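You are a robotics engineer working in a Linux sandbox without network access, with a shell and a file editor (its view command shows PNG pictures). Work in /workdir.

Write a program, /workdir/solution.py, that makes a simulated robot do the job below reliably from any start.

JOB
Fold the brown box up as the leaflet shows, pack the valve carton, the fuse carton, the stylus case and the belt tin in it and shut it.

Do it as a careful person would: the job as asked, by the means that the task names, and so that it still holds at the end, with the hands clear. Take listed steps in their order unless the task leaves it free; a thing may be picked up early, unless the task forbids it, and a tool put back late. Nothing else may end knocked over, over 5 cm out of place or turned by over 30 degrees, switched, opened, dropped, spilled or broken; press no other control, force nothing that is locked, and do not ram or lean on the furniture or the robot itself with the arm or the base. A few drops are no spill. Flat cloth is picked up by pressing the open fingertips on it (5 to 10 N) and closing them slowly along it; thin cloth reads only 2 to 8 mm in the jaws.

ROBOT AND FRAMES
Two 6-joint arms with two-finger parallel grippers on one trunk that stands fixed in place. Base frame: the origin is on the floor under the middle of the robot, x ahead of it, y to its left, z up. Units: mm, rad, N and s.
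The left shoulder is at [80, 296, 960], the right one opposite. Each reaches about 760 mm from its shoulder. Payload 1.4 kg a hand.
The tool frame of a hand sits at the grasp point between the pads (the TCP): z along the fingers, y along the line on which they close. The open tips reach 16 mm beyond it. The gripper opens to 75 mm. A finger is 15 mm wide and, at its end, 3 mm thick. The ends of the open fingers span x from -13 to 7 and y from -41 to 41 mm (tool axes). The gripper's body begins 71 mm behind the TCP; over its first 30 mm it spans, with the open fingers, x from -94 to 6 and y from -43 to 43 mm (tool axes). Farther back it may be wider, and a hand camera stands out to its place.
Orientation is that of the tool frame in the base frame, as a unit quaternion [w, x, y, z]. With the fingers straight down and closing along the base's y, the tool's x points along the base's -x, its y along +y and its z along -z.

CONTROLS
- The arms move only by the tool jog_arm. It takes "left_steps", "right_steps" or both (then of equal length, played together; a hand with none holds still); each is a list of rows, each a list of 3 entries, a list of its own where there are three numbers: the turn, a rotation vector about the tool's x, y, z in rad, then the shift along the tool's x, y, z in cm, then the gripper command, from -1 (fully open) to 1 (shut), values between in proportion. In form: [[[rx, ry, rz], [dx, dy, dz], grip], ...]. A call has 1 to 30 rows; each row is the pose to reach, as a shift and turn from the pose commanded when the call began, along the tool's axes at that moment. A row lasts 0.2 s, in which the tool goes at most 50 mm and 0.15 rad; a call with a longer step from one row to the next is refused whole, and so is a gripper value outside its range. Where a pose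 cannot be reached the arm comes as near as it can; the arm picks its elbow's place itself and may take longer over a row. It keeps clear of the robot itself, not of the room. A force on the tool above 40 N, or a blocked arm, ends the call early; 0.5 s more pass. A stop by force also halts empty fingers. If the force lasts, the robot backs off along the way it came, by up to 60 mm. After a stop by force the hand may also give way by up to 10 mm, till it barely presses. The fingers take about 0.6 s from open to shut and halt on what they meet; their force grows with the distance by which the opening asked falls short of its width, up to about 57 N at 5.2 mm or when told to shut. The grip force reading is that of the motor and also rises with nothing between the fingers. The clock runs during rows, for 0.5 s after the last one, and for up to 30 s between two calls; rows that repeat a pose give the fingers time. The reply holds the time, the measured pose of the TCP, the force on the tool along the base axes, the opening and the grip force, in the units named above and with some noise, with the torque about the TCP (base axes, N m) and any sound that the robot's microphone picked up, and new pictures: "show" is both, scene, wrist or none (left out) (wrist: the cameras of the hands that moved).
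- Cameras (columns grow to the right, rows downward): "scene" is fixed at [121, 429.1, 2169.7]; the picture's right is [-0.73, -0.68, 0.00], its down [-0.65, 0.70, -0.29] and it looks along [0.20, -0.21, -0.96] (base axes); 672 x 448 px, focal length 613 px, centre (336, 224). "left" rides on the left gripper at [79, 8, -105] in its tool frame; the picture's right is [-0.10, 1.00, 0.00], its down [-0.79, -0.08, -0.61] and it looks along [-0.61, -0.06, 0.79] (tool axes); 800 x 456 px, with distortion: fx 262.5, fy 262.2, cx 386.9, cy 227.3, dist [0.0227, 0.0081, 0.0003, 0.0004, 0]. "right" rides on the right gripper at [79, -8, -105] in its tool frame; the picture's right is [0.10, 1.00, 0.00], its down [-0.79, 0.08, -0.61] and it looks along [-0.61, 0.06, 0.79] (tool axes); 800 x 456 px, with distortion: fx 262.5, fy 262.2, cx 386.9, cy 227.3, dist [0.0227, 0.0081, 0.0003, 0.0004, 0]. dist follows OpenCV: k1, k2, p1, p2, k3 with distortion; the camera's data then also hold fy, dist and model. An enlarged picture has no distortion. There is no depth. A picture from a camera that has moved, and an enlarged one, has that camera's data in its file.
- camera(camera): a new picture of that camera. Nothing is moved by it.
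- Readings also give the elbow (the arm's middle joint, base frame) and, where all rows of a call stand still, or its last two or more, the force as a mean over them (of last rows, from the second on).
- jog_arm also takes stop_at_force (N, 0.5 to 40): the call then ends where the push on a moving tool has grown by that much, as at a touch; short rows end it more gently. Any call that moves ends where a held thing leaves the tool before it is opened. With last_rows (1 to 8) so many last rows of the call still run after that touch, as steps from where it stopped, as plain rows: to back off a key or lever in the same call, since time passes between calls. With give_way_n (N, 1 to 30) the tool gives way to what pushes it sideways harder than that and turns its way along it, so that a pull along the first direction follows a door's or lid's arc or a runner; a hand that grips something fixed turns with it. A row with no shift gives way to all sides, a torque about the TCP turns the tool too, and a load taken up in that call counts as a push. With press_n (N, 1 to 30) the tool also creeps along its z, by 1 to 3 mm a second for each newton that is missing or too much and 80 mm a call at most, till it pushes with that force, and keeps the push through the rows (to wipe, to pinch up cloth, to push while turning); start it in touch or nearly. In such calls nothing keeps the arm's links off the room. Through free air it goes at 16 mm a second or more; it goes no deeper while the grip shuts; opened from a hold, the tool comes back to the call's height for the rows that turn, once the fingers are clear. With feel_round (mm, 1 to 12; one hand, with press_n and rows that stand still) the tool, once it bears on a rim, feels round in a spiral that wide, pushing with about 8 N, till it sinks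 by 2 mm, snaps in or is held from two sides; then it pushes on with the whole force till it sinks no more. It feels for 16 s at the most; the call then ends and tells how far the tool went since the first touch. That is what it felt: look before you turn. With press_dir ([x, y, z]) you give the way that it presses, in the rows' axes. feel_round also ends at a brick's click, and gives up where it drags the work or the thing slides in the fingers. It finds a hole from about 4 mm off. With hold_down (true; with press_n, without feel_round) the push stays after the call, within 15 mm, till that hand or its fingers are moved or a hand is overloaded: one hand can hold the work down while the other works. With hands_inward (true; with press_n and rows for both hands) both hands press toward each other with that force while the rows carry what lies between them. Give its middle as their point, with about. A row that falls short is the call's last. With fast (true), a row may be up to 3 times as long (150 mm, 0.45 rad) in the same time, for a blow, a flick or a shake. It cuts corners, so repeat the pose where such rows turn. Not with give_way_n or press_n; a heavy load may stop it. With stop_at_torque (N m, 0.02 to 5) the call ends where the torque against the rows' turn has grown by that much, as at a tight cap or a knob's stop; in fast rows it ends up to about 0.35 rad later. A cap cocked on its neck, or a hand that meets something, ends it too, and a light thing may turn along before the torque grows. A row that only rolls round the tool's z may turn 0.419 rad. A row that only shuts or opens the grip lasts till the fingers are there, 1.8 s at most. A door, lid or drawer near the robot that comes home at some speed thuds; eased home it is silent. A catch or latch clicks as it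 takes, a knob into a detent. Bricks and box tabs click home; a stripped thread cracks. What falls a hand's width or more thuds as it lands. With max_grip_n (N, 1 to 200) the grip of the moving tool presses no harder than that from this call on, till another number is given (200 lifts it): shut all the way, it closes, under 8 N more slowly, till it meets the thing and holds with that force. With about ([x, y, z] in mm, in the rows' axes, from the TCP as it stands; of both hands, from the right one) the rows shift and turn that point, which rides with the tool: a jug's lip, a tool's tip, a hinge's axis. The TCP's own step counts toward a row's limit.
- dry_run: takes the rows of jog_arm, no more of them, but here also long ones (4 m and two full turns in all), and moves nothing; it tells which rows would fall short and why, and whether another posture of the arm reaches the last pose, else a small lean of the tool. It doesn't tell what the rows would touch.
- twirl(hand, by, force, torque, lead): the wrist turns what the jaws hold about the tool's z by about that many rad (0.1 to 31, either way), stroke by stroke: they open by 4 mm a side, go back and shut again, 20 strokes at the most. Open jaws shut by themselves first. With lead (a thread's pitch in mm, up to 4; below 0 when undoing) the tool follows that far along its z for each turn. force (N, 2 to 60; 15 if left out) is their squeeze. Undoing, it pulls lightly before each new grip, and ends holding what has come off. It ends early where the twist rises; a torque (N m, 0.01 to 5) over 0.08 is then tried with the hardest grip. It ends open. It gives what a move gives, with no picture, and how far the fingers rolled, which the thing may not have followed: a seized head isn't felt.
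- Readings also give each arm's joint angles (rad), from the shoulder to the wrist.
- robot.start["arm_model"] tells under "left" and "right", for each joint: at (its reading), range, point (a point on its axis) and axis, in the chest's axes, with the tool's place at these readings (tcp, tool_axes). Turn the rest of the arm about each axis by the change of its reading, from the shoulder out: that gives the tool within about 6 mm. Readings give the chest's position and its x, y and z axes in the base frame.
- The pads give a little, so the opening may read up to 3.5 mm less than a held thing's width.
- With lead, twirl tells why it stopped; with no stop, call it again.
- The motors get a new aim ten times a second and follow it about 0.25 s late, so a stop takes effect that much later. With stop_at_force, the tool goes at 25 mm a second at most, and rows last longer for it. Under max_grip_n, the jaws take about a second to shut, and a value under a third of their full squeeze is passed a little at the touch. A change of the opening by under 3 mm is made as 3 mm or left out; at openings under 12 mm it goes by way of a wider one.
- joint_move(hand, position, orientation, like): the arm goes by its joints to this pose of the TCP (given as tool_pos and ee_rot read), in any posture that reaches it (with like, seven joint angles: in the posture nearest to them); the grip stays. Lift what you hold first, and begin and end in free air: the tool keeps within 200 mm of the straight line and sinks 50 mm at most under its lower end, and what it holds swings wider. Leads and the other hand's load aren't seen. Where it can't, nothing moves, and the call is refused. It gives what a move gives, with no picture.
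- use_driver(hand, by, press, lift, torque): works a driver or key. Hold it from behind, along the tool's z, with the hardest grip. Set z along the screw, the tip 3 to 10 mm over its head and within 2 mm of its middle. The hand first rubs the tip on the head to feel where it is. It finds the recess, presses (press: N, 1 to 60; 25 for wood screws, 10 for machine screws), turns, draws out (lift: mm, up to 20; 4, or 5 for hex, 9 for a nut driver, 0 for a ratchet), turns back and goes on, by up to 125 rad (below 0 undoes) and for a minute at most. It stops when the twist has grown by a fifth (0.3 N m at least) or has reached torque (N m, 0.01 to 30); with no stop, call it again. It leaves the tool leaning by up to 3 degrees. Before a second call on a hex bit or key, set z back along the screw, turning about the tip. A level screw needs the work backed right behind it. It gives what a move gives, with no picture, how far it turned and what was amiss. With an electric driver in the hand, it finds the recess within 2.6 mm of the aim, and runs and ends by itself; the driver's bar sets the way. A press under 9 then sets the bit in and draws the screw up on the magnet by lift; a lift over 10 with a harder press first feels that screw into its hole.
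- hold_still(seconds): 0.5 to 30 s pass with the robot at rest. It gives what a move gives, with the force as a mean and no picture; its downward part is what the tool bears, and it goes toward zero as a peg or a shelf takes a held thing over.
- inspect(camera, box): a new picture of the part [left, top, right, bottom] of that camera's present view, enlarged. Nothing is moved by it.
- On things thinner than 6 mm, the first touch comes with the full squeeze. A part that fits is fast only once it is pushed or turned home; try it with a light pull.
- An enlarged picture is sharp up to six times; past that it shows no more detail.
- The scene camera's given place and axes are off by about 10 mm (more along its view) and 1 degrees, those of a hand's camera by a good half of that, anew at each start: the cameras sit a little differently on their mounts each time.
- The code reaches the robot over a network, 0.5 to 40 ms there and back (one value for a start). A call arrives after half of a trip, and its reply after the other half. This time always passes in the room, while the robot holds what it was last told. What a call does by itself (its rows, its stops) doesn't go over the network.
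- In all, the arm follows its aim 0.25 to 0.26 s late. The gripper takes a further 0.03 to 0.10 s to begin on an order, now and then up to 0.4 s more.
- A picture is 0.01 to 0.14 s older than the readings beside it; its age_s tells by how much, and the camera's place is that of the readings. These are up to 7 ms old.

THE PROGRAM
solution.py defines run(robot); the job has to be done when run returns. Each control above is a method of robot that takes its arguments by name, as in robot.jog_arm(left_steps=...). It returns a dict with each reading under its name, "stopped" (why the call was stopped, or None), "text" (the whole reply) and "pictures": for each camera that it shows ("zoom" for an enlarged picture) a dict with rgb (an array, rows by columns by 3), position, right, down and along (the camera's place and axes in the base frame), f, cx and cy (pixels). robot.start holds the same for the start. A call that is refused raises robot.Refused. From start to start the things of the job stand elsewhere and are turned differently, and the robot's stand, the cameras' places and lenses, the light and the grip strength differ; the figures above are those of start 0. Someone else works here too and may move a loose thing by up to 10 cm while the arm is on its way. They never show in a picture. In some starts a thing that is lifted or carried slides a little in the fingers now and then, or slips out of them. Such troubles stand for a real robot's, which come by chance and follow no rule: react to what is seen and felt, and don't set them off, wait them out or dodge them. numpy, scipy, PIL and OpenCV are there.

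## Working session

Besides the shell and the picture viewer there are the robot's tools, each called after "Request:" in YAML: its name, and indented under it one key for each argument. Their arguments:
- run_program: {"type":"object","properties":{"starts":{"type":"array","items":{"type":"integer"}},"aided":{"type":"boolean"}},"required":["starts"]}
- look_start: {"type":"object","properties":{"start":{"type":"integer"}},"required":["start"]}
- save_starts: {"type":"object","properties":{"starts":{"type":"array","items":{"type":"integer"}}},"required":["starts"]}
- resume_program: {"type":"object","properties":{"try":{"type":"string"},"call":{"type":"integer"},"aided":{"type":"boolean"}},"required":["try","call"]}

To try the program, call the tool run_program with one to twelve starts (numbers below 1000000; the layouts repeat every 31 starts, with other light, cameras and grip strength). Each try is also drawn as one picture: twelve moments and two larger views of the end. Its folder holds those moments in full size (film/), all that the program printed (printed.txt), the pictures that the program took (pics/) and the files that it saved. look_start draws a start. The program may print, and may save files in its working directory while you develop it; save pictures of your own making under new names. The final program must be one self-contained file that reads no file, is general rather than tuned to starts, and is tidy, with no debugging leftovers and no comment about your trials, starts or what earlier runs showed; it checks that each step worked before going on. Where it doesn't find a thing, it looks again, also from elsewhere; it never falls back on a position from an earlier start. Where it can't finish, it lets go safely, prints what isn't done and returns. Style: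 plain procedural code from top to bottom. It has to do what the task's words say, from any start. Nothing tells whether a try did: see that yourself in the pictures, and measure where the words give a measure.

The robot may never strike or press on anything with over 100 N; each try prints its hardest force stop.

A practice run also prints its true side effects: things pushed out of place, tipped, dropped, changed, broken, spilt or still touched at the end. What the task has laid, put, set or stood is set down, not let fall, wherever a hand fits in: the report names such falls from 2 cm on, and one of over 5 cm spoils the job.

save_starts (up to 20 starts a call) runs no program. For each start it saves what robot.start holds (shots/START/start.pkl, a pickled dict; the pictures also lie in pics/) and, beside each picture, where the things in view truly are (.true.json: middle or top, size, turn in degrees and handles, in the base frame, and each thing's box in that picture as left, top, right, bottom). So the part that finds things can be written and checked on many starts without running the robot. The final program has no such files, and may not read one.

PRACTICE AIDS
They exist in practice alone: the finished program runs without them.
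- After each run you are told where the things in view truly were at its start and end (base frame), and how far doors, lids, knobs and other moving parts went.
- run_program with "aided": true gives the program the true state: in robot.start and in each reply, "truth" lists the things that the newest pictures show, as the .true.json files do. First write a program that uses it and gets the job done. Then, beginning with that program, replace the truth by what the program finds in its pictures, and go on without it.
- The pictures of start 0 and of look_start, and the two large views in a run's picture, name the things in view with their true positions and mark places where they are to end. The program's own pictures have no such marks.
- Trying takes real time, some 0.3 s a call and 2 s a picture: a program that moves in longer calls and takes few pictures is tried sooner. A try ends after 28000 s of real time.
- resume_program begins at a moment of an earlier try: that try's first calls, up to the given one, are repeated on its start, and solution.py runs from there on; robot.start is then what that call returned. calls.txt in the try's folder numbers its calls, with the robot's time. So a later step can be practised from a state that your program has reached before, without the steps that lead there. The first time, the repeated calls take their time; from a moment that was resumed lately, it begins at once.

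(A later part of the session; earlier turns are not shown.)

View /workdir/runs/104_start1000/film.png

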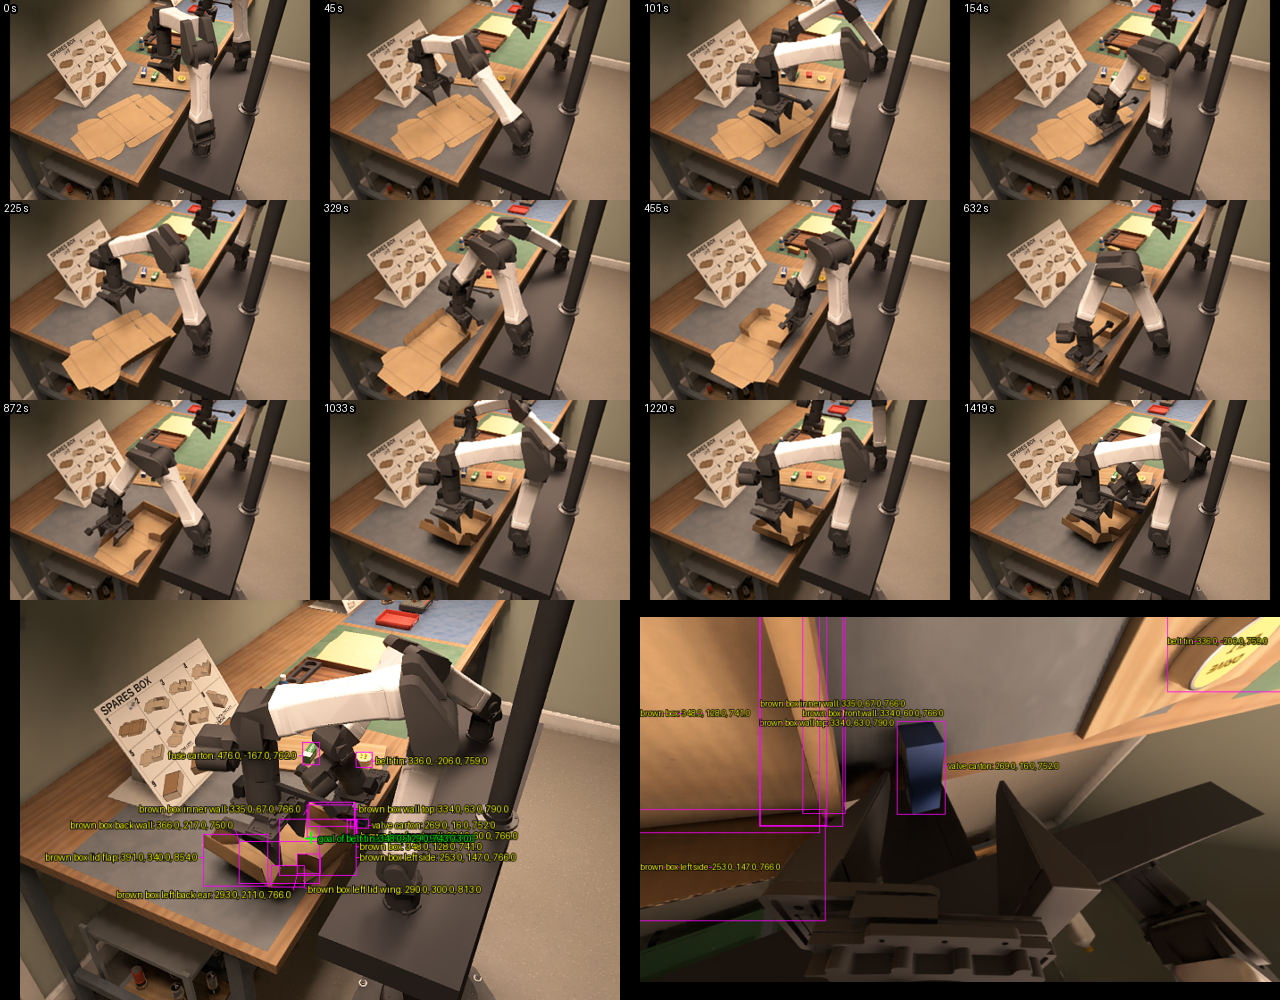

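```bash
cd /workdir; wc -l src/*.py; cat src/b_move.py
```

```text
   219 src/a_kin.py
   224 src/b_move.py
   274 src/c_box.py
   236 src/d_survey.py
   258 src/e_plan.py
   448 src/f_fold.py
   126 src/g_things.py
   148 src/h_pack.py
    96 src/i_shut.py
    87 src/z_run.py
  2116 total
# ---------------------------------------------------------------- moving

WORLD = np.eye(4)
OPEN, GENTLE = 75.0, 20


def way(T, gap=None, force=ZERO, at=ZERO, rows=1, stride=30):
    """A waypoint: a pose, the opening, the force put on the work and where on the hand it acts, and the pace."""
    return SimpleNamespace(pose=T, gap=gap, force=np.asarray(force, float), at=np.asarray(at, float), rows=rows,
                           stride=stride)


def ask(control, **arguments):
    try:
        reply = getattr(S.robot, control)(**arguments)
    except S.robot.Refused as refusal:
        raise Setback(f'{control} was refused: {refusal}')
    if 'left_tool_pos' in reply:
        S.reading = reply
    S.heard += str(reply.get('heard', ''))
    return reply


def read_pose(hand):
    rotation = Rotation.from_quat(np.roll(S.reading[hand + '_ee_rot'], -1)).as_matrix()
    return pose(rotation, S.reading[hand + '_tool_pos']) @ TCP_TO_TIPS


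def read_joints(hand):
    return solve_arm(hand, read_pose(hand))[0]


def true_pose(hand):
    return tips_at(hand, read_joints(hand))


def opening(hand):
    return S.reading[hand + '_finger_gap']


def squeeze(hand):
    return S.reading[hand + '_gripper_force']


def aim(hand):
    """The pose last aimed at, in the box frame."""
    return inverse(S.box) @ S.aim[hand].pose


def take_over(hand, gap):
    """After a stop, the arm holds the pose that it has got to."""
    S.command[hand], S.joints[hand] = read_pose(hand), read_joints(hand)
    S.aim[hand], S.lag[hand] = way(true_pose(hand), gap), np.zeros(6)


def command_for(hand, T, force, at):
    """The pose to command so that the soft arm, with its offsets and its friction, is at T and pushes with force."""
    q, room = joints_for(hand, T)
    if room < -0.02:
        raise Setback(f'the {hand} arm does not reach {np.round(T[:3, 3])}')
    S.lag[hand] = np.clip(S.lag[hand] + (q - S.joints[hand]) * FRICTION_LAG / FRICTION_LAG[0], -FRICTION_LAG, FRICTION_LAG)
    S.joints[hand] = q
    bend = jacobian(hand, q, at) @ force / STIFFNESS
    bend *= min(1, 92 / (1e-6 + np.linalg.norm(bend @ jacobian(hand, q, ZERO))))
    return as_read(hand, np.clip(q + S.lag[hand] + bend, LOWEST + 0.003, HIGHEST - 0.003))


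def rows_for(hand, waypoints, frame):
    rows = []
    for point in waypoints:
        start = S.aim[hand]
        end = way(frame @ point.pose, start.gap if point.gap is None else point.gap, frame[:3, :3] @ point.force, point.at)
        count = max(point.rows, steps_needed(start.pose, end.pose, point.stride))
        for share in np.arange(1, count + 1) / count:
            target = command_for(hand, between(start.pose, end.pose, share), start.force + share * (end.force - start.force),
                                 start.at + share * (end.at - start.at))
            rows.append((target, start.gap + share * (end.gap - start.gap)))
        S.aim[hand] = end
    return rows


def send(rows, grip):
    """Sends as many of the rows (a pose and a gap for each hand) as fit in a call; tells how many were carried out."""
    steps, served = {hand: [] for hand in rows[0]}, []
    origin = {hand: TCP_TO_TIPS @ inverse(S.command[hand]) for hand in steps}
    for index, row in enumerate(rows):
        parts = max(steps_needed(S.command[hand], T, 44, 0.14) for hand, (T, _) in row.items())
        if len(served) + parts > 30:
            break
        for hand, (T, gap) in row.items():
            for part in range(1, parts + 1):
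                change = origin[hand] @ between(S.command[hand], T, part / parts) @ inverse(TCP_TO_TIPS)
                steps[hand].append([spin_of(change[:3, :3]).tolist(), (change[:3, 3] / 10).tolist(),
                                    float(np.clip(1 - 2 * gap / OPEN, -1, 1))])
            S.command[hand] = T
        served += [index] * parts
    reply = ask('jog_arm', max_grip_n=grip if S.carrying is None else GENTLE, **{hand + '_steps': own for hand, own in steps.items()})
    trouble = reply['stopped'] or ' '.join(str(text) for key, text in reply.items() if 'out of reach' in key)
    if not trouble:
        return served[-1] + 1
    for hand in HANDS if reply['stopped'] else steps:
        S.command[hand] = read_pose(hand)
        S.adrift.add(hand)
    row = re.search(r'row (\d+)', trouble)
    if 'left the tool' in trouble and S.carrying is None:
        return served[min(int(row[1]), len(served)) - 1 if row else -1]
    for hand in S.adrift:
        take_over(hand, S.aim[hand].gap)
    raise Setback(f'a move ended early: {trouble}')


def play(left=None, right=None, frame=None, grip=200):
    """Takes one hand or both through waypoints, in the box frame unless another is named; a row stopped twice is passed."""
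    frame = S.box if frame is None else frame
    before = dict(S.aim)
    try:
        own = {hand: rows_for(hand, points, frame) for hand, points in zip(HANDS, (left, right)) if points}
    except Setback:
        S.aim = before
        raise
    rows = [{hand: own[hand][min(index, len(own[hand]) - 1)] for hand in own} for index in range(max(map(len, own.values())))]
    stalled = False
    while rows:
        done = send(rows, grip)
        rows, stalled = rows[max(done, stalled):], not done


def move(hand, waypoints, **options):
    play(**{hand: waypoints}, **options)


def outward(hand, place):
    """The azimuth from the shoulder to a place."""
    return atan2(place[1] - SHOULDER[hand][1], place[0] - SHOULDER[hand][0])


def eased(hand, T):
    """The pose T, leaning toward the shoulder or away from it as little as the arm needs to reach it."""
    axis = heading(outward(hand, T[:3, 3]) + 90)
    for lean in (0, -5, 5, -10, 10, -15, 15, -20, 20, -30, 30, -40, -50):
        leaning = turn(axis, lean, T[:3, 3]) @ T
        if joints_for(hand, leaning)[1] > 0.06:
            return leaning
    return T


def at_height(hand, T, height):
    return eased(hand, raised(T, max(0, TABLE + height - T[2, 3])))


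def travel(hand, goal, gap=None, height=None, frame=None):
    """Up to a clear height, over to above the goal by the joints, and down to the goal."""
    goal, height = (S.box if frame is None else frame) @ goal, height or clear_height()
    first, last = at_height(hand, S.aim[hand].pose, height), at_height(hand, goal, height)
    q_first, q_last = joints_for(hand, first)[0], joints_for(hand, last)[0]
    count = int(abs(q_last - q_first).max() / 0.3) + 1
    over = [tips_at(hand, q_first + (q_last - q_first) * k / count) for k in range(1, count + 1)]
    path = [way(first)] + [way(at_height(hand, T, height - 5), gap, stride=40) for T in over] + [way(goal), way(goal)]
    move(hand, path, frame=WORLD)


def rest_pose(hand):
    return hand_pose([250, 370 * SIDE[hand], TABLE + 220], 180)


def anchor(hand, T):
    """Goes to T in free air by an absolute move, after which the pose commanded is known exactly."""
    q = joints_for(hand, T)[0]
    target = as_read(hand, q)
    tcp = target @ inverse(TCP_TO_TIPS)
    ask('joint_move', hand=hand, position=tcp[:3, 3].tolist(), like=np.insert(q, 2, 0).tolist(),
        orientation=np.roll(Rotation.from_matrix(tcp[:3, :3]).as_quat(), 1).tolist())
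    S.command[hand], S.joints[hand], S.aim[hand] = target, q, way(T, S.aim[hand].gap)
    S.lag[hand] = np.zeros(6)
    S.adrift.discard(hand)


def park(hand):
    if np.linalg.norm(S.aim[hand].pose[:3, 3] - rest_pose(hand)[:3, 3]) > 20:
        travel(hand, rest_pose(hand), OPEN, max(130, clear_height()), WORLD)
    if hand in S.adrift:
        anchor(hand, rest_pose(hand))


def set_jaws(hand, gap, rows=3):
    move(hand, [way(aim(hand), gap), way(aim(hand), rows=rows)])


def clamp(hand, least, most, what):
    """Shuts the jaws, anew if they halt softly, and makes sure that they hold something between least and most thick."""
    set_jaws(hand, 0)
    if squeeze(hand) < 14:
        set_jaws(hand, opening(hand) + 7, 2)
        set_jaws(hand, 0)
    if not least <= opening(hand) <= most:
        raise Setback(f'the {hand} hand did not get hold of the {what}')


def let_go(hand, gap):
    set_jaws(hand, gap, 2)
    if opening(hand) < gap - 5:
        set_jaws(hand, gap + 5, 6)
    if opening(hand) < gap - 5:
        raise Setback(f'the {hand} hand did not open')


def follow(hand, steps, force, most):
    """Takes a hand through (waypoint, direction) steps, pushing harder that way until its fingertip keeps up."""
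    for point, direction in steps:
        for _ in range(4):
            move(hand, [way(point.pose, point.gap, point.force + force * direction, point.at, rows=2)])
            push = S.box[:3, :3] @ direction
            behind = (moved(S.aim[hand].pose, point.at) - moved(true_pose(hand), point.at)) @ push
            levers = jacobian(hand, S.joints[hand], point.at) @ push
            force = float(np.clip(force + 0.7 * behind / (levers @ (levers / STIFFNESS)), 0, most))
            if behind < 5 or force >= most:
                break
    return force


def backed_out(T, length):
    return T @ shift([0, 0, -length])
```

```bash
cd /workdir; cat src/z_run.py; sed -n 1,260p src/f_fold.py
```

```text
# ---------------------------------------------------------------- the job

def begin(robot):
    S.robot, S.reading, S.heard, S.adrift, S.carrying = robot, robot.start, '', set(), None
    S.errors = {hand: np.zeros(15) for hand in HANDS}
    S.first_joints = {hand: read_joints(hand) for hand in HANDS}
    S.command, S.joints, S.aim, S.lag = {}, {}, {}, {}
    for hand in HANDS:
        take_over(hand, OPEN)
    S.angles, S.farthest, S.places, S.packed, S.failed_grips = dict(FLAT), 520, {}, {}, []


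def get_clear():
    """Lets go of whatever the hands hold or press on, and takes them out of the way."""
    try:
        if S.carrying is not None and opening('right') > 15:
            carry_to(S.carrying, 80)
            set_down(S.carrying)
    except Setback as setback:
        print(f'While putting a thing back: {setback}')
    S.carrying = None
    for hand in ('right', 'left'):
        T = S.aim[hand].pose
        for goal in (backed_out(T, 50), shift([10, 0, 50]) @ T, shift([40, 0, 25]) @ T):
            try:
                move(hand, [way(S.aim[hand].pose, min(OPEN, opening(hand) + 22), rows=4)], frame=WORLD)
                move(hand, [way(eased(hand, goal), stride=15)], frame=WORLD)
                park(hand)
                break
            except Setback as setback:
                print(f'While getting clear: {setback}')


def look_after_setback(step, *arguments):
    """Looks at the box with an open mind about the panels that the step was moving; things are to be sought anew."""
    S.places.clear()
    if step is roll_front_wall:
        look_at_front_wall()
    elif step in (shut_lid, press_home):
        look_at_lid()
    elif step is not survey:
        moving = {fold_ears: EARS, raise_front_wall: ['front wall'], raise_back_wall: ['back wall', 'lid']}.get(step, arguments)
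        look(doubtful={name: (0, 100) for name in moving if name in PANELS})


def attempt(what, step, *arguments):
    """Tries a step until it reports that it is done; after a setback the hands get clear and the box is looked at anew."""
    shaken = False
    for _ in range(12):
        try:
            if shaken:
                look_after_setback(step, *arguments)
            shaken = False
            if step(*arguments):
                return True
        except Setback as setback:
            print(f'While trying to {what}: {setback}')
            get_clear()
            shaken = True
    return False


def run(robot):
    begin(robot)
    steps = [('find the box and measure the arms', survey),
             ('fold the left side up', fold_flap, 'left side'),
             ('fold the right side up', fold_flap, 'right side'),
             ('fold the ears in', fold_ears),
             ('raise the front wall', raise_front_wall),
             ('roll the front wall over the ears', roll_front_wall),
             ('lock the tabs', lock_tabs),
             ('fold the left wing', flatten_wing, 'left lid wing'),
             ('fold the right wing', flatten_wing, 'right lid wing'),
             ("fold the lid's flap", fold_flap, 'lid flap'),
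             ('raise the back wall', raise_back_wall),
             *[(f'pack the {name}', pack, name) for name in THINGS],
             ('shut the lid', shut_lid),
             ('press the lid and the tabs home', press_home)]
    for index, (what, step, *arguments) in enumerate(steps):
        if not attempt(what, step, *arguments):
            get_clear()
            print('Not done: ' + '; '.join(what for what, *_ in steps[index:]) + '.')
            return
    for hand in HANDS:
        park(hand)


# ---------------------------------------------------------------- sides, wings and the lid's flap

# For each flap: a point on its crease, its length, the angle to fold it to, how often, and the least rest wanted.
FLAPS = {'left side': ((-96.5, 0), 48, 138, 3, 71), 'right side': ((96.5, 0), 48, 138, 3, 71),
         'left lid wing': ((-92.2, 193), 41, 128, 1, 55), 'right lid wing': ((92.2, 193), 41, 128, 1, 55),
         'lid flap': ((-10, 246), 39.6, 110, 1, 44)}
RAISED, SQUARE = 22, 88


def flap(name, side):
    """A flap as the left hand works on it, with its camera to one side or the other along the crease."""
    crease, length, top, times, rest = FLAPS[name]
    out = PANELS[name].out
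    return SimpleNamespace(name=name, crease=np.r_[crease, 0], length=length, top=top, times=times, rest=rest, out=out,
                           outward=heading(out), camera_side=out + 90 * side, side=side)


def on_base(f, depth):
    """A point of the panel that carries the flap, that far from the crease."""
    return (f.crease - depth * f.outward)[:2]


def near_flap(f):
    return 0.5 * f.crease[:2] + [0, 0.25 * f.crease[1]]


def pinned(f, depth, lean, gap, press=0, push=0, height=2.8, asked=None, share=1.0, **pace):
    """The inner fingertip on the base, depth from the crease, and the hand leaning over the base."""
    middle = f.crease + f.outward * (gap / 2 * cos(lean) - depth) + Z * (height + gap / 2 * sin(lean))
    return way(hand_pose(middle, f.camera_side, lean, f.out + 180), gap if asked is None else asked,
               -press * Z - push * f.outward, [0, -f.side * gap / 2 * share, 0], **pace)


def pinned_to(f, depth, out, height, press, **options):
    """As pinned, with the outer fingertip that far out from the crease and that high."""
    return pinned(f, depth, atan2(height - 2.8, out + depth), min(OPEN, np.hypot(out + depth, height - 2.8)), press, **options)


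def land(f, depth, lean, press, share):
    move('left', [pinned(f, depth, lean, OPEN, height=8, stride=12), pinned(f, depth, lean, OPEN, height=6, rows=2),
                  pinned(f, depth, lean, OPEN, 0, height=2, rows=2), pinned(f, depth, lean, OPEN, 3, 0, 2, share=share, rows=2),
                  pinned(f, depth, lean, OPEN, press, share=share, rows=4)])


def gap_at_edge(f, depth, angle, lean):
    """The opening at a lean, when the flap's edge, met at angle, stays on the same spot of the outer finger."""
    spot = (depth + f.length * cos(angle)) * sin(2.5) + f.length * sin(angle) * cos(2.5)
    now = lean + np.degrees(np.arcsin(min(1, (spot + depth * sin(lean)) / f.length)))
    return depth * cos(lean) + f.length * cos(now - lean), now


def pry(f, depth, angle, tilt, press):
    """With the base pinned, the outer finger catches the flap's edge and the hand tilts; gives the likely rest.

    A finger that sticks on the table short of the edge is eased and drawn in harder.
    """
    def pinching(lean, press, **options):
        return pinned(f, depth, lean, gap_at_edge(f, depth, angle, lean)[0], press, 3, asked=0, **options)

    gap = gap_at_edge(f, depth, angle, -2.5)[0]
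    move('left', [pinching(-2.5, press, share=0.5, rows=rows) for rows in (1, 4)], grip=12)
    if opening('left') > gap + 0.5:
        move('left', [pinned(f, depth, -2.5, OPEN, 11, share=0.4, rows=2)]
             + [pinned(f, depth, -2.5, gap - 5, force, 3, share=0.5, rows=rows) for force, rows in ((11, 2), (11, 5), (press, 3))], grip=35)
    gap, now = gap_at_edge(f, depth, angle, tilt)
    move('left', [pinching(4, press, rows=6)] + [pinching(lean, press) for lean, in ramp(5, (4, tilt))]
         + [pinching(tilt + 1, press - 3, rows=2), pinned(f, depth, tilt, gap, 9, rows=2), pinned(f, depth, tilt - 8, OPEN, 7, rows=3),
            pinned(f, depth, -2.5, OPEN, 6, share=0.5, rows=4)], grip=12)
    return 0.57 * (now - 9)


def by_faces(f, angle, radius):
    """The flap, standing at angle, between the fingers, whose tips are radius from the crease."""
    tips = f.crease + HALF_CARD * Z + radius * (Z * sin(angle) + f.outward * cos(angle))
    return hand_pose(tips, f.camera_side, angle - 90, f.out + 180)


def scoop(f, angle, lean):
    """The waypoints that take the outer finger under the raised edge and shut the jaws, and the radius of the grip."""
    depth = min(18, (f.length * sin(angle) - 1.5) / cos(lean))
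    up, across = f.outward * sin(lean) + Z * cos(lean), Z * sin(lean) - f.outward * cos(lean)

    def at(now, gap, off=ZERO):
        edge = f.crease + f.length * (f.outward * cos(now) + Z * sin(now))
        return hand_pose(edge - depth * up + across * gap / 2 + off, f.camera_side, lean, f.out)

    def needed(now):
        return (depth * cos(now + lean) + 2.8) / sin(now + lean)

    path = [way(at(angle, 60, 14 * f.outward + 35 * Z), 60), way(at(angle, 60, 14 * f.outward + 8 * Z), 60, stride=12),
            way(at(angle, 60, 10 * f.outward), 60, rows=2), way(at(angle, needed(angle) + 8), needed(angle) + 8, rows=6)]
    path += [way(at(now, needed(now)), needed(now) - 3 if needed(now) > 11 else 0) for now in np.linspace(angle, 90 - lean, 7)]
    return path + [way(by_faces(f, 90 - lean, f.length - depth), 0)], f.length - depth


def raise_flap(name):
    """Pries a flat flap up until it stays high enough for a finger to get under it."""
    if S.angles[name] >= RAISED:
        return True
    depth = min(27, OPEN - FLAPS[name][1] - 7)
    wishes = [plan([pinned(f, depth, -2.5, OPEN), pinned(f, depth, 34, 45), pinned(f, depth, -2.5, OPEN, height=30)]
                   + scoop(f, 24, 15)[0][1::5], rests=[on_base(f, depth - 8), on_base(f, 60)], flap=f)
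              for f in (flap(name, 1), flap(name, -1))]
    f = arrange(wishes, near_flap(wishes[0].flap)).flap
    park('right')
    travel('left', pinned(f, depth, -2.5, OPEN, height=30).pose, OPEN)
    angle = max(0, S.angles[name])
    for tilt in (18, 32) if angle < 8 else (35,):
        land(f, depth, -2.5, 19, 0.4)
        angle = pry(f, depth, angle, tilt, 19)
    move('left', [pinned(f, depth, -2.5, OPEN, height=4, rows=3), pinned(f, depth, -2.5, OPEN, height=45)])
    S.angles[name] = min(angle, RAISED - 4)
    look(focus=near_flap(f), doubtful={name: (0, 60)})
    return S.angles[name] >= RAISED


def fold_flap(name):
    """Takes a raised flap by its faces and bends it well past upright, so that it stays up."""
    if S.angles[name] >= FLAPS[name][4]:
        return True
    if not raise_flap(name):
        return False
    angle = S.angles[name]
    wishes = [plan(scoop(f, angle, min(lean, 88 - angle))[0][::2], rests=[on_base(f, 50)], worth=worth, flap=f, lean=min(lean, 88 - angle))
              for lean, worth in ((20, 0), (14, -8)) for f in (flap(name, 1), flap(name, -1))]
    chosen = arrange(wishes, near_flap(wishes[0].flap))
    f, (path, radius) = chosen.flap, scoop(chosen.flap, S.angles[name], chosen.lean)
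    park('right')
    travel('left', path[0].pose, 60)
    S.angles[name] = min(angle, RAISED - 4)
    move('left', path[1:])
    clamp('left', 1, 5, name)
    loose = 82 if f.times > 1 else 72
    move('left', [way(by_faces(f, loose, radius), rows=2)])
    S.angles[name] = loose
    arrange([plan([way(by_faces(f, now, reach), 30) for now, reach in ((f.top, radius), (110, radius), (loose, radius + 35))],
                  rests=[on_base(f, 110)])], held=way(by_faces(f, loose, radius), 0))
    for _ in range(f.times):
        move('left', [way(by_faces(f, now, radius)) for now in [*np.arange(loose + 3, f.top, 6.5), f.top, f.top]])
        move('left', [way(by_faces(f, now, radius)) for now in [*np.arange(f.top, loose, -6.5), loose]])
    leave_hold('left', 30, 35)
    S.angles[name] = f.rest + 6
    look(focus=near_flap(f), doubtful={name: (15, 100)})
    return S.angles[name] >= f.rest


def flattening(f, angle, depth=46, press=19):
    """The waypoints along which the outer finger lays a wing flat on the lid, and those that let it up again."""
    down = []
    for now, lean in [(angle, 6)] + ramp(8, (angle, 120), (6, 31)):
        gap = depth * cos(lean) + f.length * cos(now - lean) if now - lean < 90 else depth * sin(now) / sin(now - lean)
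        down.append(pinned(f, depth, lean, min(gap, OPEN), press, 4))
    down += [pinned_to(f, depth, 25 * cos(now) + 1.4 * sin(now), 1.4 + 25 * sin(now) - 1.4 * cos(now), press, push=4) for now in (130, 140, 150)]
    down += [pinned_to(f, depth + 3, -26, 9, press, share=0), pinned_to(f, depth + 10, -27, 6, press, share=-0.5),
             pinned_to(f, depth + 10, -27, 4, press + 2, share=-1, rows=3)]
    up = [pinned_to(f, depth + 5, -26, 9, press, share=0)]
    up += [pinned_to(f, depth, out, height, 0.8 * press) for out, height in ((-22, 13), (-14, 21), (-4, 24), (8, 22))]
    return down, up + [pinned(f, depth, 8, 72, 0.6 * press, rows=3)]


def flatten_wing(name):
    """Creases a wing flat onto the lid; it then stands square by itself and goes into the box with the lid."""
    if S.angles[name] >= SQUARE:
        return True
    if not fold_flap(name):
        return False
    wishes = [plan([pinned(f, 46, 6, OPEN, height=48)] + flattening(f, 65)[0][::4], rests=[on_base(f, 5), on_base(f, 70)], flap=f)
              for f in (flap(name, 1), flap(name, -1))]
    f = arrange(wishes, near_flap(wishes[0].flap)).flap
    angle = S.angles[name]
    first = min(46, 63 - f.length * cos(angle))
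    park('right')
    travel('left', pinned(f, first, 6, OPEN, height=48).pose, OPEN)
    move('left', [pinned(f, first, 6, OPEN, height=9, stride=12), pinned(f, 46, 6, OPEN, height=8, rows=3)])
    for _ in range(3 if angle < 80 else 2):
        land(f, 46, 6, 19, 1)
        for path in flattening(f, angle):
            move('left', path)
        angle = max(angle, 85)
    move('left', [pinned(f, 46, 8, 72, rows=2), pinned(f, 46, 8, 72, height=55, stride=15)])
    S.angles[name] = 92
    look(focus=near_flap(f), doubtful={name: (50, 115)})
    return S.angles[name] >= SQUARE


# ---------------------------------------------------------------- the ears

EARS = {'left front ear': (-1, -1), 'right front ear': (1, -1), 'right back ear': (1, 1), 'left back ear': (-1, 1)}
EAR_TOP, EAR_REST = 140, 68


def ear_grip(name, angle):
    """An ear, turned inward by angle, between the fingers, which come down along its side."""
    x_sign, y_sign = EARS[name]
    up, inward = np.array([x_sign * cos(84), 0, sin(84)]), np.array([-x_sign * sin(84), 0, cos(84)])
    along = y_sign * Y * cos(angle) + inward * sin(angle)
    tips = np.array([96.5 * x_sign, 65.8 * y_sign, HALF_CARD]) + 23 * up + (32 if x_sign < 0 else 42) * along
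    return pose(np.c_[x_sign * along, np.cross(-up, x_sign * along), -up], tips)


def fold_ear(name):
    first = float(np.clip(S.angles[name], 0, 80))
    take_hold('left', ear_grip(name, first), 36, 1, 5, name)
    for start in (first, 80, 80):
        move('left', [way(ear_grip(name, angle)) for angle in [*np.arange(start + 6, EAR_TOP, 6), EAR_TOP, EAR_TOP]])
        move('left', [way(ear_grip(name, angle)) for angle in np.arange(EAR_TOP, 79, -6)])
    leave_hold('left', 30)
    S.angles[name] = 77


def fold_ears():
    """The right hand holds the blank down by its front end while the left one turns each ear inward."""
    open_ears = [name for name in EARS if S.angles[name] < EAR_REST]
    if not open_ears:
        return True
    paths = [way(backed_out(ear_grip(name, angle), back), 36) for name in open_ears for angle, back in ((0, 42), (0, 0), (70, 0), (EAR_TOP, 0))]
    holds = [(hand_pose([0, -158, 3.5], 180, lean, -80), worth) for lean, worth in ((45, 0), (38, -10))]
    T = arrange([plan(paths, [way(T, 0), way(raised(T, 30), 0)], [(0, -158)], worth, hold=T) for T, worth in holds]).hold
    travel('left', eased('left', S.box @ hand_pose([-60, 70, 110], 180)), frame=WORLD)
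    travel('right', raised(T, 30), 0)
    move('right', [way(raised(T, 8), stride=15), way(T, rows=3), way(T, force=-3 * Z, rows=2), way(T, force=-15 * Z, rows=3)])
    for name in open_ears:
        fold_ear(name)
    move('right', [way(T, rows=3), way(raised(T, 70))])
    look(doubtful={name: (0, 100) for name in open_ears})
    return all(S.angles[name] >= EAR_REST for name in EARS)


# ---------------------------------------------------------------- the front wall

def along_strip(angle):
    return np.array([0, -cos(angle), sin(angle)])


def off_strip(angle):
    return np.array([0, sin(angle), cos(angle)])


def straddle(middle, lean, slant):
    """The jaws along the box's y and the camera to the left; the hand leans backward by lean, and to the left by slant."""
    return slanted(hand_pose(middle, 180, lean, 90), slant)


def fingertip(tip, finger, lean, gap, slant, force=ZERO, **pace):
    """A waypoint for one fingertip of the right hand: finger is 1 for the rear one and -1 for the front one."""
    T = straddle(np.asarray(tip, float), lean, slant)
    return way(shift(-finger * gap / 2 * T[:3, 1]) @ T, gap, force, [0, finger * gap / 2, 0], **pace)


def holding_side(angle=89, press=0, rows=1):
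    """The left hand on the left side, leaning back out of the right hand's way."""
    return way(side_grip('left side', angle, 30, 90, 26), None, [0, -press / 6, -press], rows=rows)


def under_front_wall(angle, slant, force=0):
    tip = [5, -69, HALF_CARD] + 35 * along_strip(angle) - HALF_CARD * off_strip(angle)
    return fingertip(tip, -1, -46, OPEN, slant, force * off_strip(angle))


def raise_front_wall():
```

```bash
cd /workdir; cat src/e_plan.py; sed -n '/^def edge_score/,$p' src/c_box.py
```

```text
# ---------------------------------------------------------------- keeping track of the box, and placing it for a step

PLACES = np.mgrid[250:581:12, -20:421:12, -80:61:7].reshape(3, -1).T.astype(float)
BALANCE = [(-22, 25), (22, 25), (-22, 85), (22, 85)]
AMPLE = 26.0
LOCKED = {'front wall': 89.5, 'wall top': 80, 'inner wall': 99, 'left side': 88.6, 'right side': 88.6, 'left front ear': 89.6,
          'right front ear': 89.6}


def box_corners():
    frames = panel_frames(S.angles)
    return np.vstack([moved(frame, np.c_[panel.outline, np.full(len(panel.outline), HALF_CARD)])
                      for frame, panel in zip(frames, PANELS.values())])


def clear_height():
    return max(95, box_corners()[:, 2].max() + 45)


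def match_box(view, given, doubtful, reach, swing, step):
    """The fit of the box to a view, after a search for its pose and for the angles of the doubtful panels."""
    box, angles = search_pose(view, S.box, given, reach, swing, step), dict(given)
    slack = {name: 10 if name in doubtful else 4 for name in angles
             if name in doubtful or (angles[name] > 3 and angles[name] != LOCKED.get(name))}
    box = fit_box(view, box, angles, {}, [10, 10, 3, 0.5, 0.5, 3], (8, 5)).box
    for name, (low, high) in doubtful.items():
        angles[name] = search_angle(view, box, angles, name, low, high)
    fit = fit_box(view, box, angles, slack, [10, 10, 3, 0.5, 0.5, 3], (7, 5, 4, 3, 3))
    fit.angles = {name: fit.angles[name] if fit.doubt.get(name, 9) < 3 else given[name] for name in given}
    fit.unsure = {name: span for name, span in doubtful.items() if fit.doubt[name] >= 3}
    return fit


def see_box(view, guesses):
    """The best fit of the box to a view, whose pose and angles are then taken on; None if none is good."""
    for search in ((16, 4, 4), (130, 40, 8)):
        fits = [match_box(view, {**S.angles, **angles}, ranges, *search) for angles, ranges in guesses]
        fit = max(fits, key=lambda fit: fit.match * fit.support ** 0.15)
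        if fit.match > 0.5 and fit.support > (20 if fit.match > 0.75 else 35) and fit.place_doubt < 1.8:
            S.box, S.angles = on_table(*planar(fit.box)), fit.angles
            return fit
    return None


def look_from(postures, focus, guesses):
    """Looks at the box from one posture after another until no angle is left in doubt; tells if it was made out."""
    placed = False
    for roll, extra in postures:
        T = viewpoint('left', moved(S.box, [*focus, 0]), roll, height=max(160, clear_height() + 10) + extra)
        if T is None:
            continue
        travel('left', T, OPEN, frame=WORLD)
        fit = see_box(view_of(snapshot('left')), guesses)
        if fit:
            guesses, placed = [({}, fit.unsure)], True
            if not fit.unsure:
                break
    return placed


def look(focus=(0, 20), doubtful=None, guesses=None):
    """Finds the box's pose and its panels' angles anew with the left hand's camera: where it was, or else anywhere.

    doubtful gives a range for each angle that may have changed much. guesses, where the box may be in one of several
    states, gives for each its angles and its doubtful ones.
    """
    guesses, last = guesses or [({}, doubtful or {})], S.box
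    park('right')
    if look_from([(0, 0), (65, 20), (-65, 20), (0, 90), (40, 100)], focus, guesses):
        return
    for y, twist in ((y, twist) for twist in (0, 45, -45) for y in (220, 400, 40)):
        S.box = on_table(410, y, planar(last)[2] + twist)
        if look_from([(twist, 100)], focus, guesses):
            look_from([(0, 0)], focus, guesses)
            return
    S.box = last
    raise Setback('the box was not made out')


def room_round(T, gap, held=None):
    """How far a hand at T, in the box frame, keeps from the edges of all panels but a held one and what that carries."""
    frames = panel_frames(S.angles)[EDGES.panel]
    points = moved(inverse(T), np.einsum('nij,nj->ni', frames[:, :3, :3], EDGES.point) + frames[:, :3, 3])
    points = points[~CARRIES[NAMES.index(held)][EDGES.panel]] if held else points
    return min((points @ planes[:, :3].T + planes[:, 3]).max(1).min() for planes in (ConvexHull(part).equations for part in hand_parts(gap)))


def off_fixtures(points):
    """How far points keep from the leaflet and from the robot's stand and shoulders."""
    x, y, height = np.moveaxis(points - TABLE * Z, -1, 0)
    return np.min([lookup(S.from_leaflet, map_cell(points)) - 12, np.maximum(x - 172, height - 140),
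                   np.hypot(x - 60, abs(y) - 300) - 95], 0).min(-1)


def clearance(points):
    """How far points keep from those, and from the board and the things on it."""
    board, height = lookup(S.from_board, map_cell(points)), points[..., 2] - TABLE
    off_board = np.minimum(np.maximum(board - 3, 3 * (height - 13)), np.maximum(board + 22, 3 * (height - 32)))
    return np.minimum(off_board.min(-1), off_fixtures(points))


def placed_at(boxes, points):
    return np.asarray(points, float) @ np.swapaxes(boxes[:, :3, :3], 1, 2) + boxes[:, None, :3, 3]


def footing(boxes, rests):
    """How far within the table's edges these points of the box are."""
    points = placed_at(boxes, [(x, y, 0) for x, y in rests])
    return np.minimum(points[..., 0] - S.near_edge, S.left_edge - points[..., 1]).min(-1) - 6


def leeway(boxes, hand, point):
    """The margin that a waypoint has at each of these poses of the box, of reach and of clearance, in mm."""
    T = boxes @ point.pose
    corners = np.vstack(hand_parts(point.gap or 0)[:3] + [CAMERA])
    return np.minimum(200 * (joints_for(hand, T)[1] - 0.02), clearance(placed_at(T, corners)))


def plan(left=(), right=(), rests=(), worth=0, **choices):
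    """What a step asks of the box's place: the hands' waypoints, and the points that must lie on the table."""
    return SimpleNamespace(ways=[('left', point) for point in left] + [('right', point) for point in right],
                           rests=BALANCE + list(rests), worth=worth, **choices)


def margins(places, wish):
    boxes = on_table(*places.T)
    margin = np.minimum(footing(boxes, wish.rests), AMPLE)
    alive = np.flatnonzero(margin > -15)
    margin[alive] = np.minimum(margin[alive], clearance(placed_at(boxes[alive], box_corners())) + 4)
    for hand, point in wish.ways:
        alive = alive[margin[alive] > -15]
        margin[alive] = np.minimum(margin[alive], leeway(boxes[alive], hand, point))
    return margin


def best_place(wishes, turnable):
    """The wish and the place for the box that leave the widest margin for the shortest way."""
    here = planar(S.box)
    far, twist = np.hypot(*(PLACES - here)[:, :2].T), abs(PLACES[:, 2] - here[2])
    keep = turnable | (twist < 3.6 + 0.08 * far)
    places, cost = PLACES[keep], (far / 30 + twist / 10 + abs(PLACES[:, 2] + 10) / 8)[keep]
    corners = box_corners()
    tightest = min(3, clearance(placed_at(S.box[None], corners))[0] - 1)
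    best = (-np.inf, None, None, None)
    for wish in wishes:
        if wish.worth + AMPLE > best[0]:
            margin = margins(places, wish)
            score = np.where(margin > -15, margin - cost + wish.worth, -np.inf)
            for index in np.argsort(-score)[:200]:
                on_the_way = on_table(*(here + np.outer([0.2, 0.4, 0.6, 0.8], places[index] - here)).T)
                if score[index] > best[0] and clearance(placed_at(on_the_way, corners)).min() > tightest:
                    best = (score[index], wish, places[index], margin[index])
    return best[1:]


def stations_to(place, share, stride):
    """The box's poses on that share of the way to a place."""
    here = planar(S.box)
    goal = here + share * (place - here)
    count = 1 + int(max(np.hypot(*(goal - here)[:2]) / stride, abs(goal - here)[2] / (stride / 4.5)))
    return on_table(*np.linspace(here, goal, count + 1).T)


def slide_to(place, T, share):
    """With the left hand holding the box at T, takes the box that share of the way to a place."""
    stations = stations_to(place, share, 18)
    move('left', [way(box @ T) for box in [*stations, stations[-1]]], frame=WORLD)
    S.box = stations[-1]


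def drag_to(place, T, share):
    """With the left hand's fingertips pressed on the flat box at T, drags it that share of the way to a place."""
    stations = inverse(S.box) @ stations_to(place, share, 30)
    travel('left', backed_out(T, 42), OPEN)
    move('left', [way(raised(T, 6), stride=10), way(T, rows=2), way(T, force=-8 * Z, rows=4)])
    follow('left', [(way(box @ T, force=-8 * Z), unit(stations[-1][:3, 3])) for box in stations[1:]], 4, 10)
    move('left', [way(stations[-1] @ T, rows=4), way(raised(stations[-1] @ T, 30))])
    S.box = S.box @ stations[-1]


def reachable_share(hand, place, points):
    """How much of the way to a place the hand can follow the box, and its least margin on that stretch."""
    here, shares = planar(S.box), np.linspace(0, 1, 11)
    boxes = on_table(*(here + np.outer(shares, place - here)).T)
    margin = np.minimum.accumulate(np.min([leeway(boxes, hand, point) for point in points], 0))
    return (shares[margin > 0][-1], margin[margin > 0][-1]) if margin[0] > 0 else (0, 0)


def side_grip(name, angle, y=0, camera_side=90, slant=0):
    """A side between the fingers, when it stands at this angle."""
    side = PANELS[name]
    return turn(side.axis, angle - 90, side.crease) @ slanted(hand_pose([side.crease[0], y, 23], camera_side), slant)


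def take_hold(hand, T, gap, least, most, what):
    travel(hand, backed_out(T, 42), gap)
    move(hand, [way(T, stride=12), way(T)])
    if np.linalg.norm((true_pose(hand) - S.aim[hand].pose)[:3, 3]) > 14:
        raise Setback(f'the {hand} hand met something on its way to the {what}')
    clamp(hand, least, most, what)


def leave_hold(hand, gap, length=45):
    let_go(hand, gap)
    move(hand, [way(backed_out(aim(hand), length), stride=15)])


def move_box(place):
    """Takes the box to a place or toward it, by a side that is up or by pressing on its floor; tells if it could."""
    park('right')
    uncovered = S.angles['back wall'] + S.angles['lid'] < 125
    sides = [name for name in ('left side', 'right side') if S.angles[name] > 55 and uncovered]
    grips = [(side_grip(name, S.angles[name], y, side, slant), 32, name) for slant in (0, 20, -15) for name in sides
             for side, y in ((90, -15), (270, 0))]
    if not S.packed:
        grips += [(hand_pose([0, 10, 2.8], 180, lean, 180) @ turn(Z, roll), OPEN, None) for lean in (0, 15, 30) for roll in (0, 90)]
    best = (0, -np.inf)
    for rank, (T, gap, side) in enumerate(grips):
        if min(room_round(backed_out(T, back), gap, side) for back in (0, 42)) > 4:
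            share, margin = reachable_share('left', place, [way(T, gap), way(backed_out(T, 45), gap)])
            best = max(best, (share * (1 if side else 0.6), min(margin, AMPLE) - rank, share, T, side), key=lambda option: option[:2])
    if best[0] == 0:
        return False
    share, T, side = best[2:]
    if side:
        take_hold('left', T, 32, 1, 5, side)
        slide_to(place, T, share)
        leave_hold('left', 30)
    else:
        drag_to(place, T, share)
    return True


def arrange(wishes, focus=(0, 20), held=None):
    """Gets the box to a place where one of the wishes can be met, and gives that wish; held is a waypoint that holds it."""
    enough = 14
    for _ in range(4):
        here = [margins(planar(S.box)[None], wish)[0] for wish in wishes]
        chosen = max(range(len(wishes)), key=lambda k: here[k] + wishes[k].worth * (here[k] > 4) - 99 * (here[k] <= 4))
        if here[chosen] + wishes[chosen].worth >= enough:
            return wishes[chosen]
        wish, place, margin = best_place(wishes, held is not None or S.angles['left side'] > 55)
        if wish is None or margin + wish.worth < here[chosen] + wishes[chosen].worth + 5:
            break
        if here[chosen] > 0 and (abs(place - planar(S.box)) < [8, 8, 3]).all():
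            break
        enough = min(8, margin / 2) + wish.worth
        if held:
            slide_to(place, held.pose, reachable_share('left', place, [held])[0])
        elif move_box(place):
            look(focus=focus)
        else:
            break
    if here[chosen] < -6:
        raise Setback('there is no room for the next step')
    return wishes[chosen]


def edge_score(view, seen, edges, blur):
    """How well the picture bears these edges out."""
    pixels, normal, length = image_edges(view, seen, edges)
    slope = lookup(slopes(view, blur), pixels)
    across = slope[..., :2] * normal[..., :1] + slope[..., 2:] * normal[..., 1:]
    along = slope[..., :2] * normal[..., 1:] - slope[..., 2:] * normal[..., :1]
    outline = np.tanh(-across[..., 0] / 0.25) - np.tanh(abs(along[..., 0]) / 0.25)
    shading = np.tanh(abs(across[..., 1]) / 0.2) - np.tanh(abs(along[..., 1]) / 0.2)
    score = np.where(edges.clear, 0.8 * outline + 0.3 * shading, np.where(edges.crease, 0.25, 0.6) * shading)
    return ((score - 0.15 * slope.any(-1)) * np.minimum(length, 1.0)).sum(-1)


def search_pose(view, box, angles, reach, swing, step):
    """The best pose on a grid round box, reach wide to all sides and turned by up to swing."""
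    edges = visible_edges(angles, moved(inverse(box), view.pose[:3, 3]))
    sparse = slice(None, None, 3 if step > 5 else 2)
    edges = SimpleNamespace(**{key: value[sparse] for key, value in vars(edges).items()})
    x, y, yaw = planar(box)
    far = np.linalg.norm(view.pose[:3, 3] - box[:3, 3])
    blur = float(np.clip(np.round(0.7 * step * view.focal[0] / far), 2, 6))
    dx, dy = np.mgrid[-reach:reach + 1:step, -reach:reach + 1:step].reshape(2, -1)
    best = (-np.inf, box)
    for twist in np.arange(-swing, swing + 0.1, step / 2):
        boxes = on_table(x + dx, y + dy, yaw + twist)
        score = edge_score(view, inverse(view.pose) @ boxes, edges, blur)
        if score.max() > best[0]:
            best = (score.max(), boxes[score.argmax()])
    return best[1]


def search_angle(view, box, angles, name, low, high):
    seen, eye = inverse(view.pose) @ box, moved(inverse(box), view.pose[:3, 3])
    tries = np.arange(low, high + 0.1, 2.5)
    scores = [edge_score(view, seen, visible_edges({**angles, name: angle}, eye, name), 1.5) for angle in tries]
    return tries[np.argmax(scores)]


def nearest_edges(view, pixels, normal, clear, radius):
    """For each pixel, how far along its normal the picture's edge lies, whether there is one, and whether it shows."""
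    offsets = np.arange(-radius - 1, radius + 1.1, 0.5)
    grid = (pixels[:, None] + normal[:, None] * offsets[:, None]).astype('f4')
    soft = cv2.GaussianBlur(view.shades, (0, 0), max(0.7, radius / 10))
    profile = cv2.remap(soft, grid[..., 0], grid[..., 1], cv2.INTER_LINEAR, borderMode=cv2.BORDER_REPLICATE)
    fall = (profile[:, :-2] - profile[:, 2:]) / (profile[..., 1].mean(1) + 15)[:, None, None] * max(1, radius / 8)
    strength = np.where(clear[:, None], fall[..., 0] + 0.25 * abs(fall[..., 1]), abs(fall[..., 1]))
    strength = strength * (lookup(view.room, grid)[:, 1:-1] > 3)
    offsets, rows = offsets[1:-1], np.arange(len(pixels))
    peak = np.clip((strength * (1 - 0.5 * (offsets / radius) ** 2)).argmax(1), 1, len(offsets) - 2)
    before, top, after = (strength[rows, peak + k] for k in (-1, 0, 1))
    offset = offsets[peak] + np.clip(0.25 * (before - after) / np.minimum(before - 2 * top + after, -1e-6), -0.5, 0.5)
    shows = lookup(view.room, pixels) > 6
    return offset, shows & (top > np.where(clear, 0.04, 0.025)) & (top >= np.maximum(before, after)), shows


def fit_box(view, box, angles, slack, pose_slack, radii):
    """Draws the box's pose and the angles named in slack to the picture's edges; the slacks say how far they may go."""
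    names, angles, eye = list(slack), dict(angles), view.pose[:3, 3]
    prior = 1 / np.r_[pose_slack, [slack[name] for name in names]] ** 2
    gone = np.zeros(len(prior))
    for radius in radii:
        seen = inverse(view.pose) @ box
        edges = visible_edges(angles, moved(inverse(box), eye))
        pixels, normal, length = image_edges(view, seen, edges)
        offset, found, shows = nearest_edges(view, pixels, normal, edges.clear, radius)
        motions = [np.broadcast_to(axis, edges.point.shape) for axis in (X, Y, Z)]
        motions += [np.cross(np.radians(axis), edges.point) for axis in (X, Y, Z)]
        for name in names:
            index, panel = NAMES.index(name), PANELS[name]
            frame = edges.frames[index]
            swing = np.cross(np.radians(frame[:3, :3] @ panel.axis), edges.point - moved(frame, panel.crease))
            motions.append(swing * CARRIES[index][edges.panel][:, None])
        nudged = project(view, moved(seen, edges.point + 0.01 * np.array(motions)))
        rates = ((nudged - pixels) * normal).sum(-1).T / 0.01
        trust = found * np.minimum(length, 1) * np.where(edges.clear, 1, np.where(edges.crease, 0.1, 0.3))
        change = np.zeros(len(prior))
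        for scale in (radius, radius / 2, radius / 3, radius / 4):
            weight = trust / (1 + ((offset - rates @ change) / scale) ** 2) ** 2 / max(1, radius / 4) ** 2
            known = rates.T @ (rates * weight[:, None])
            change = np.linalg.solve(known + np.diag(prior), rates.T @ (weight * offset) - prior * gone)
        gone += change
        box = box @ pose(spin(np.radians(change[3:6])), change[:3])
        for name, step in zip(names, change[6:]):
            angles[name] += step
    agrees, counts = found & (abs(offset - rates @ change) < 1.3), shows & edges.clear
    doubt = np.sqrt(np.diag(np.linalg.inv(known + np.diag(prior))))
    return SimpleNamespace(box=box, angles=angles, known=known[:6, :6], doubt=dict(zip(names, doubt[6:])),
                           place_doubt=doubt[[0, 1, 5]].max(), support=(agrees & counts).sum(),
                           match=(agrees & counts).sum() / max(counts.sum(), 1))
```

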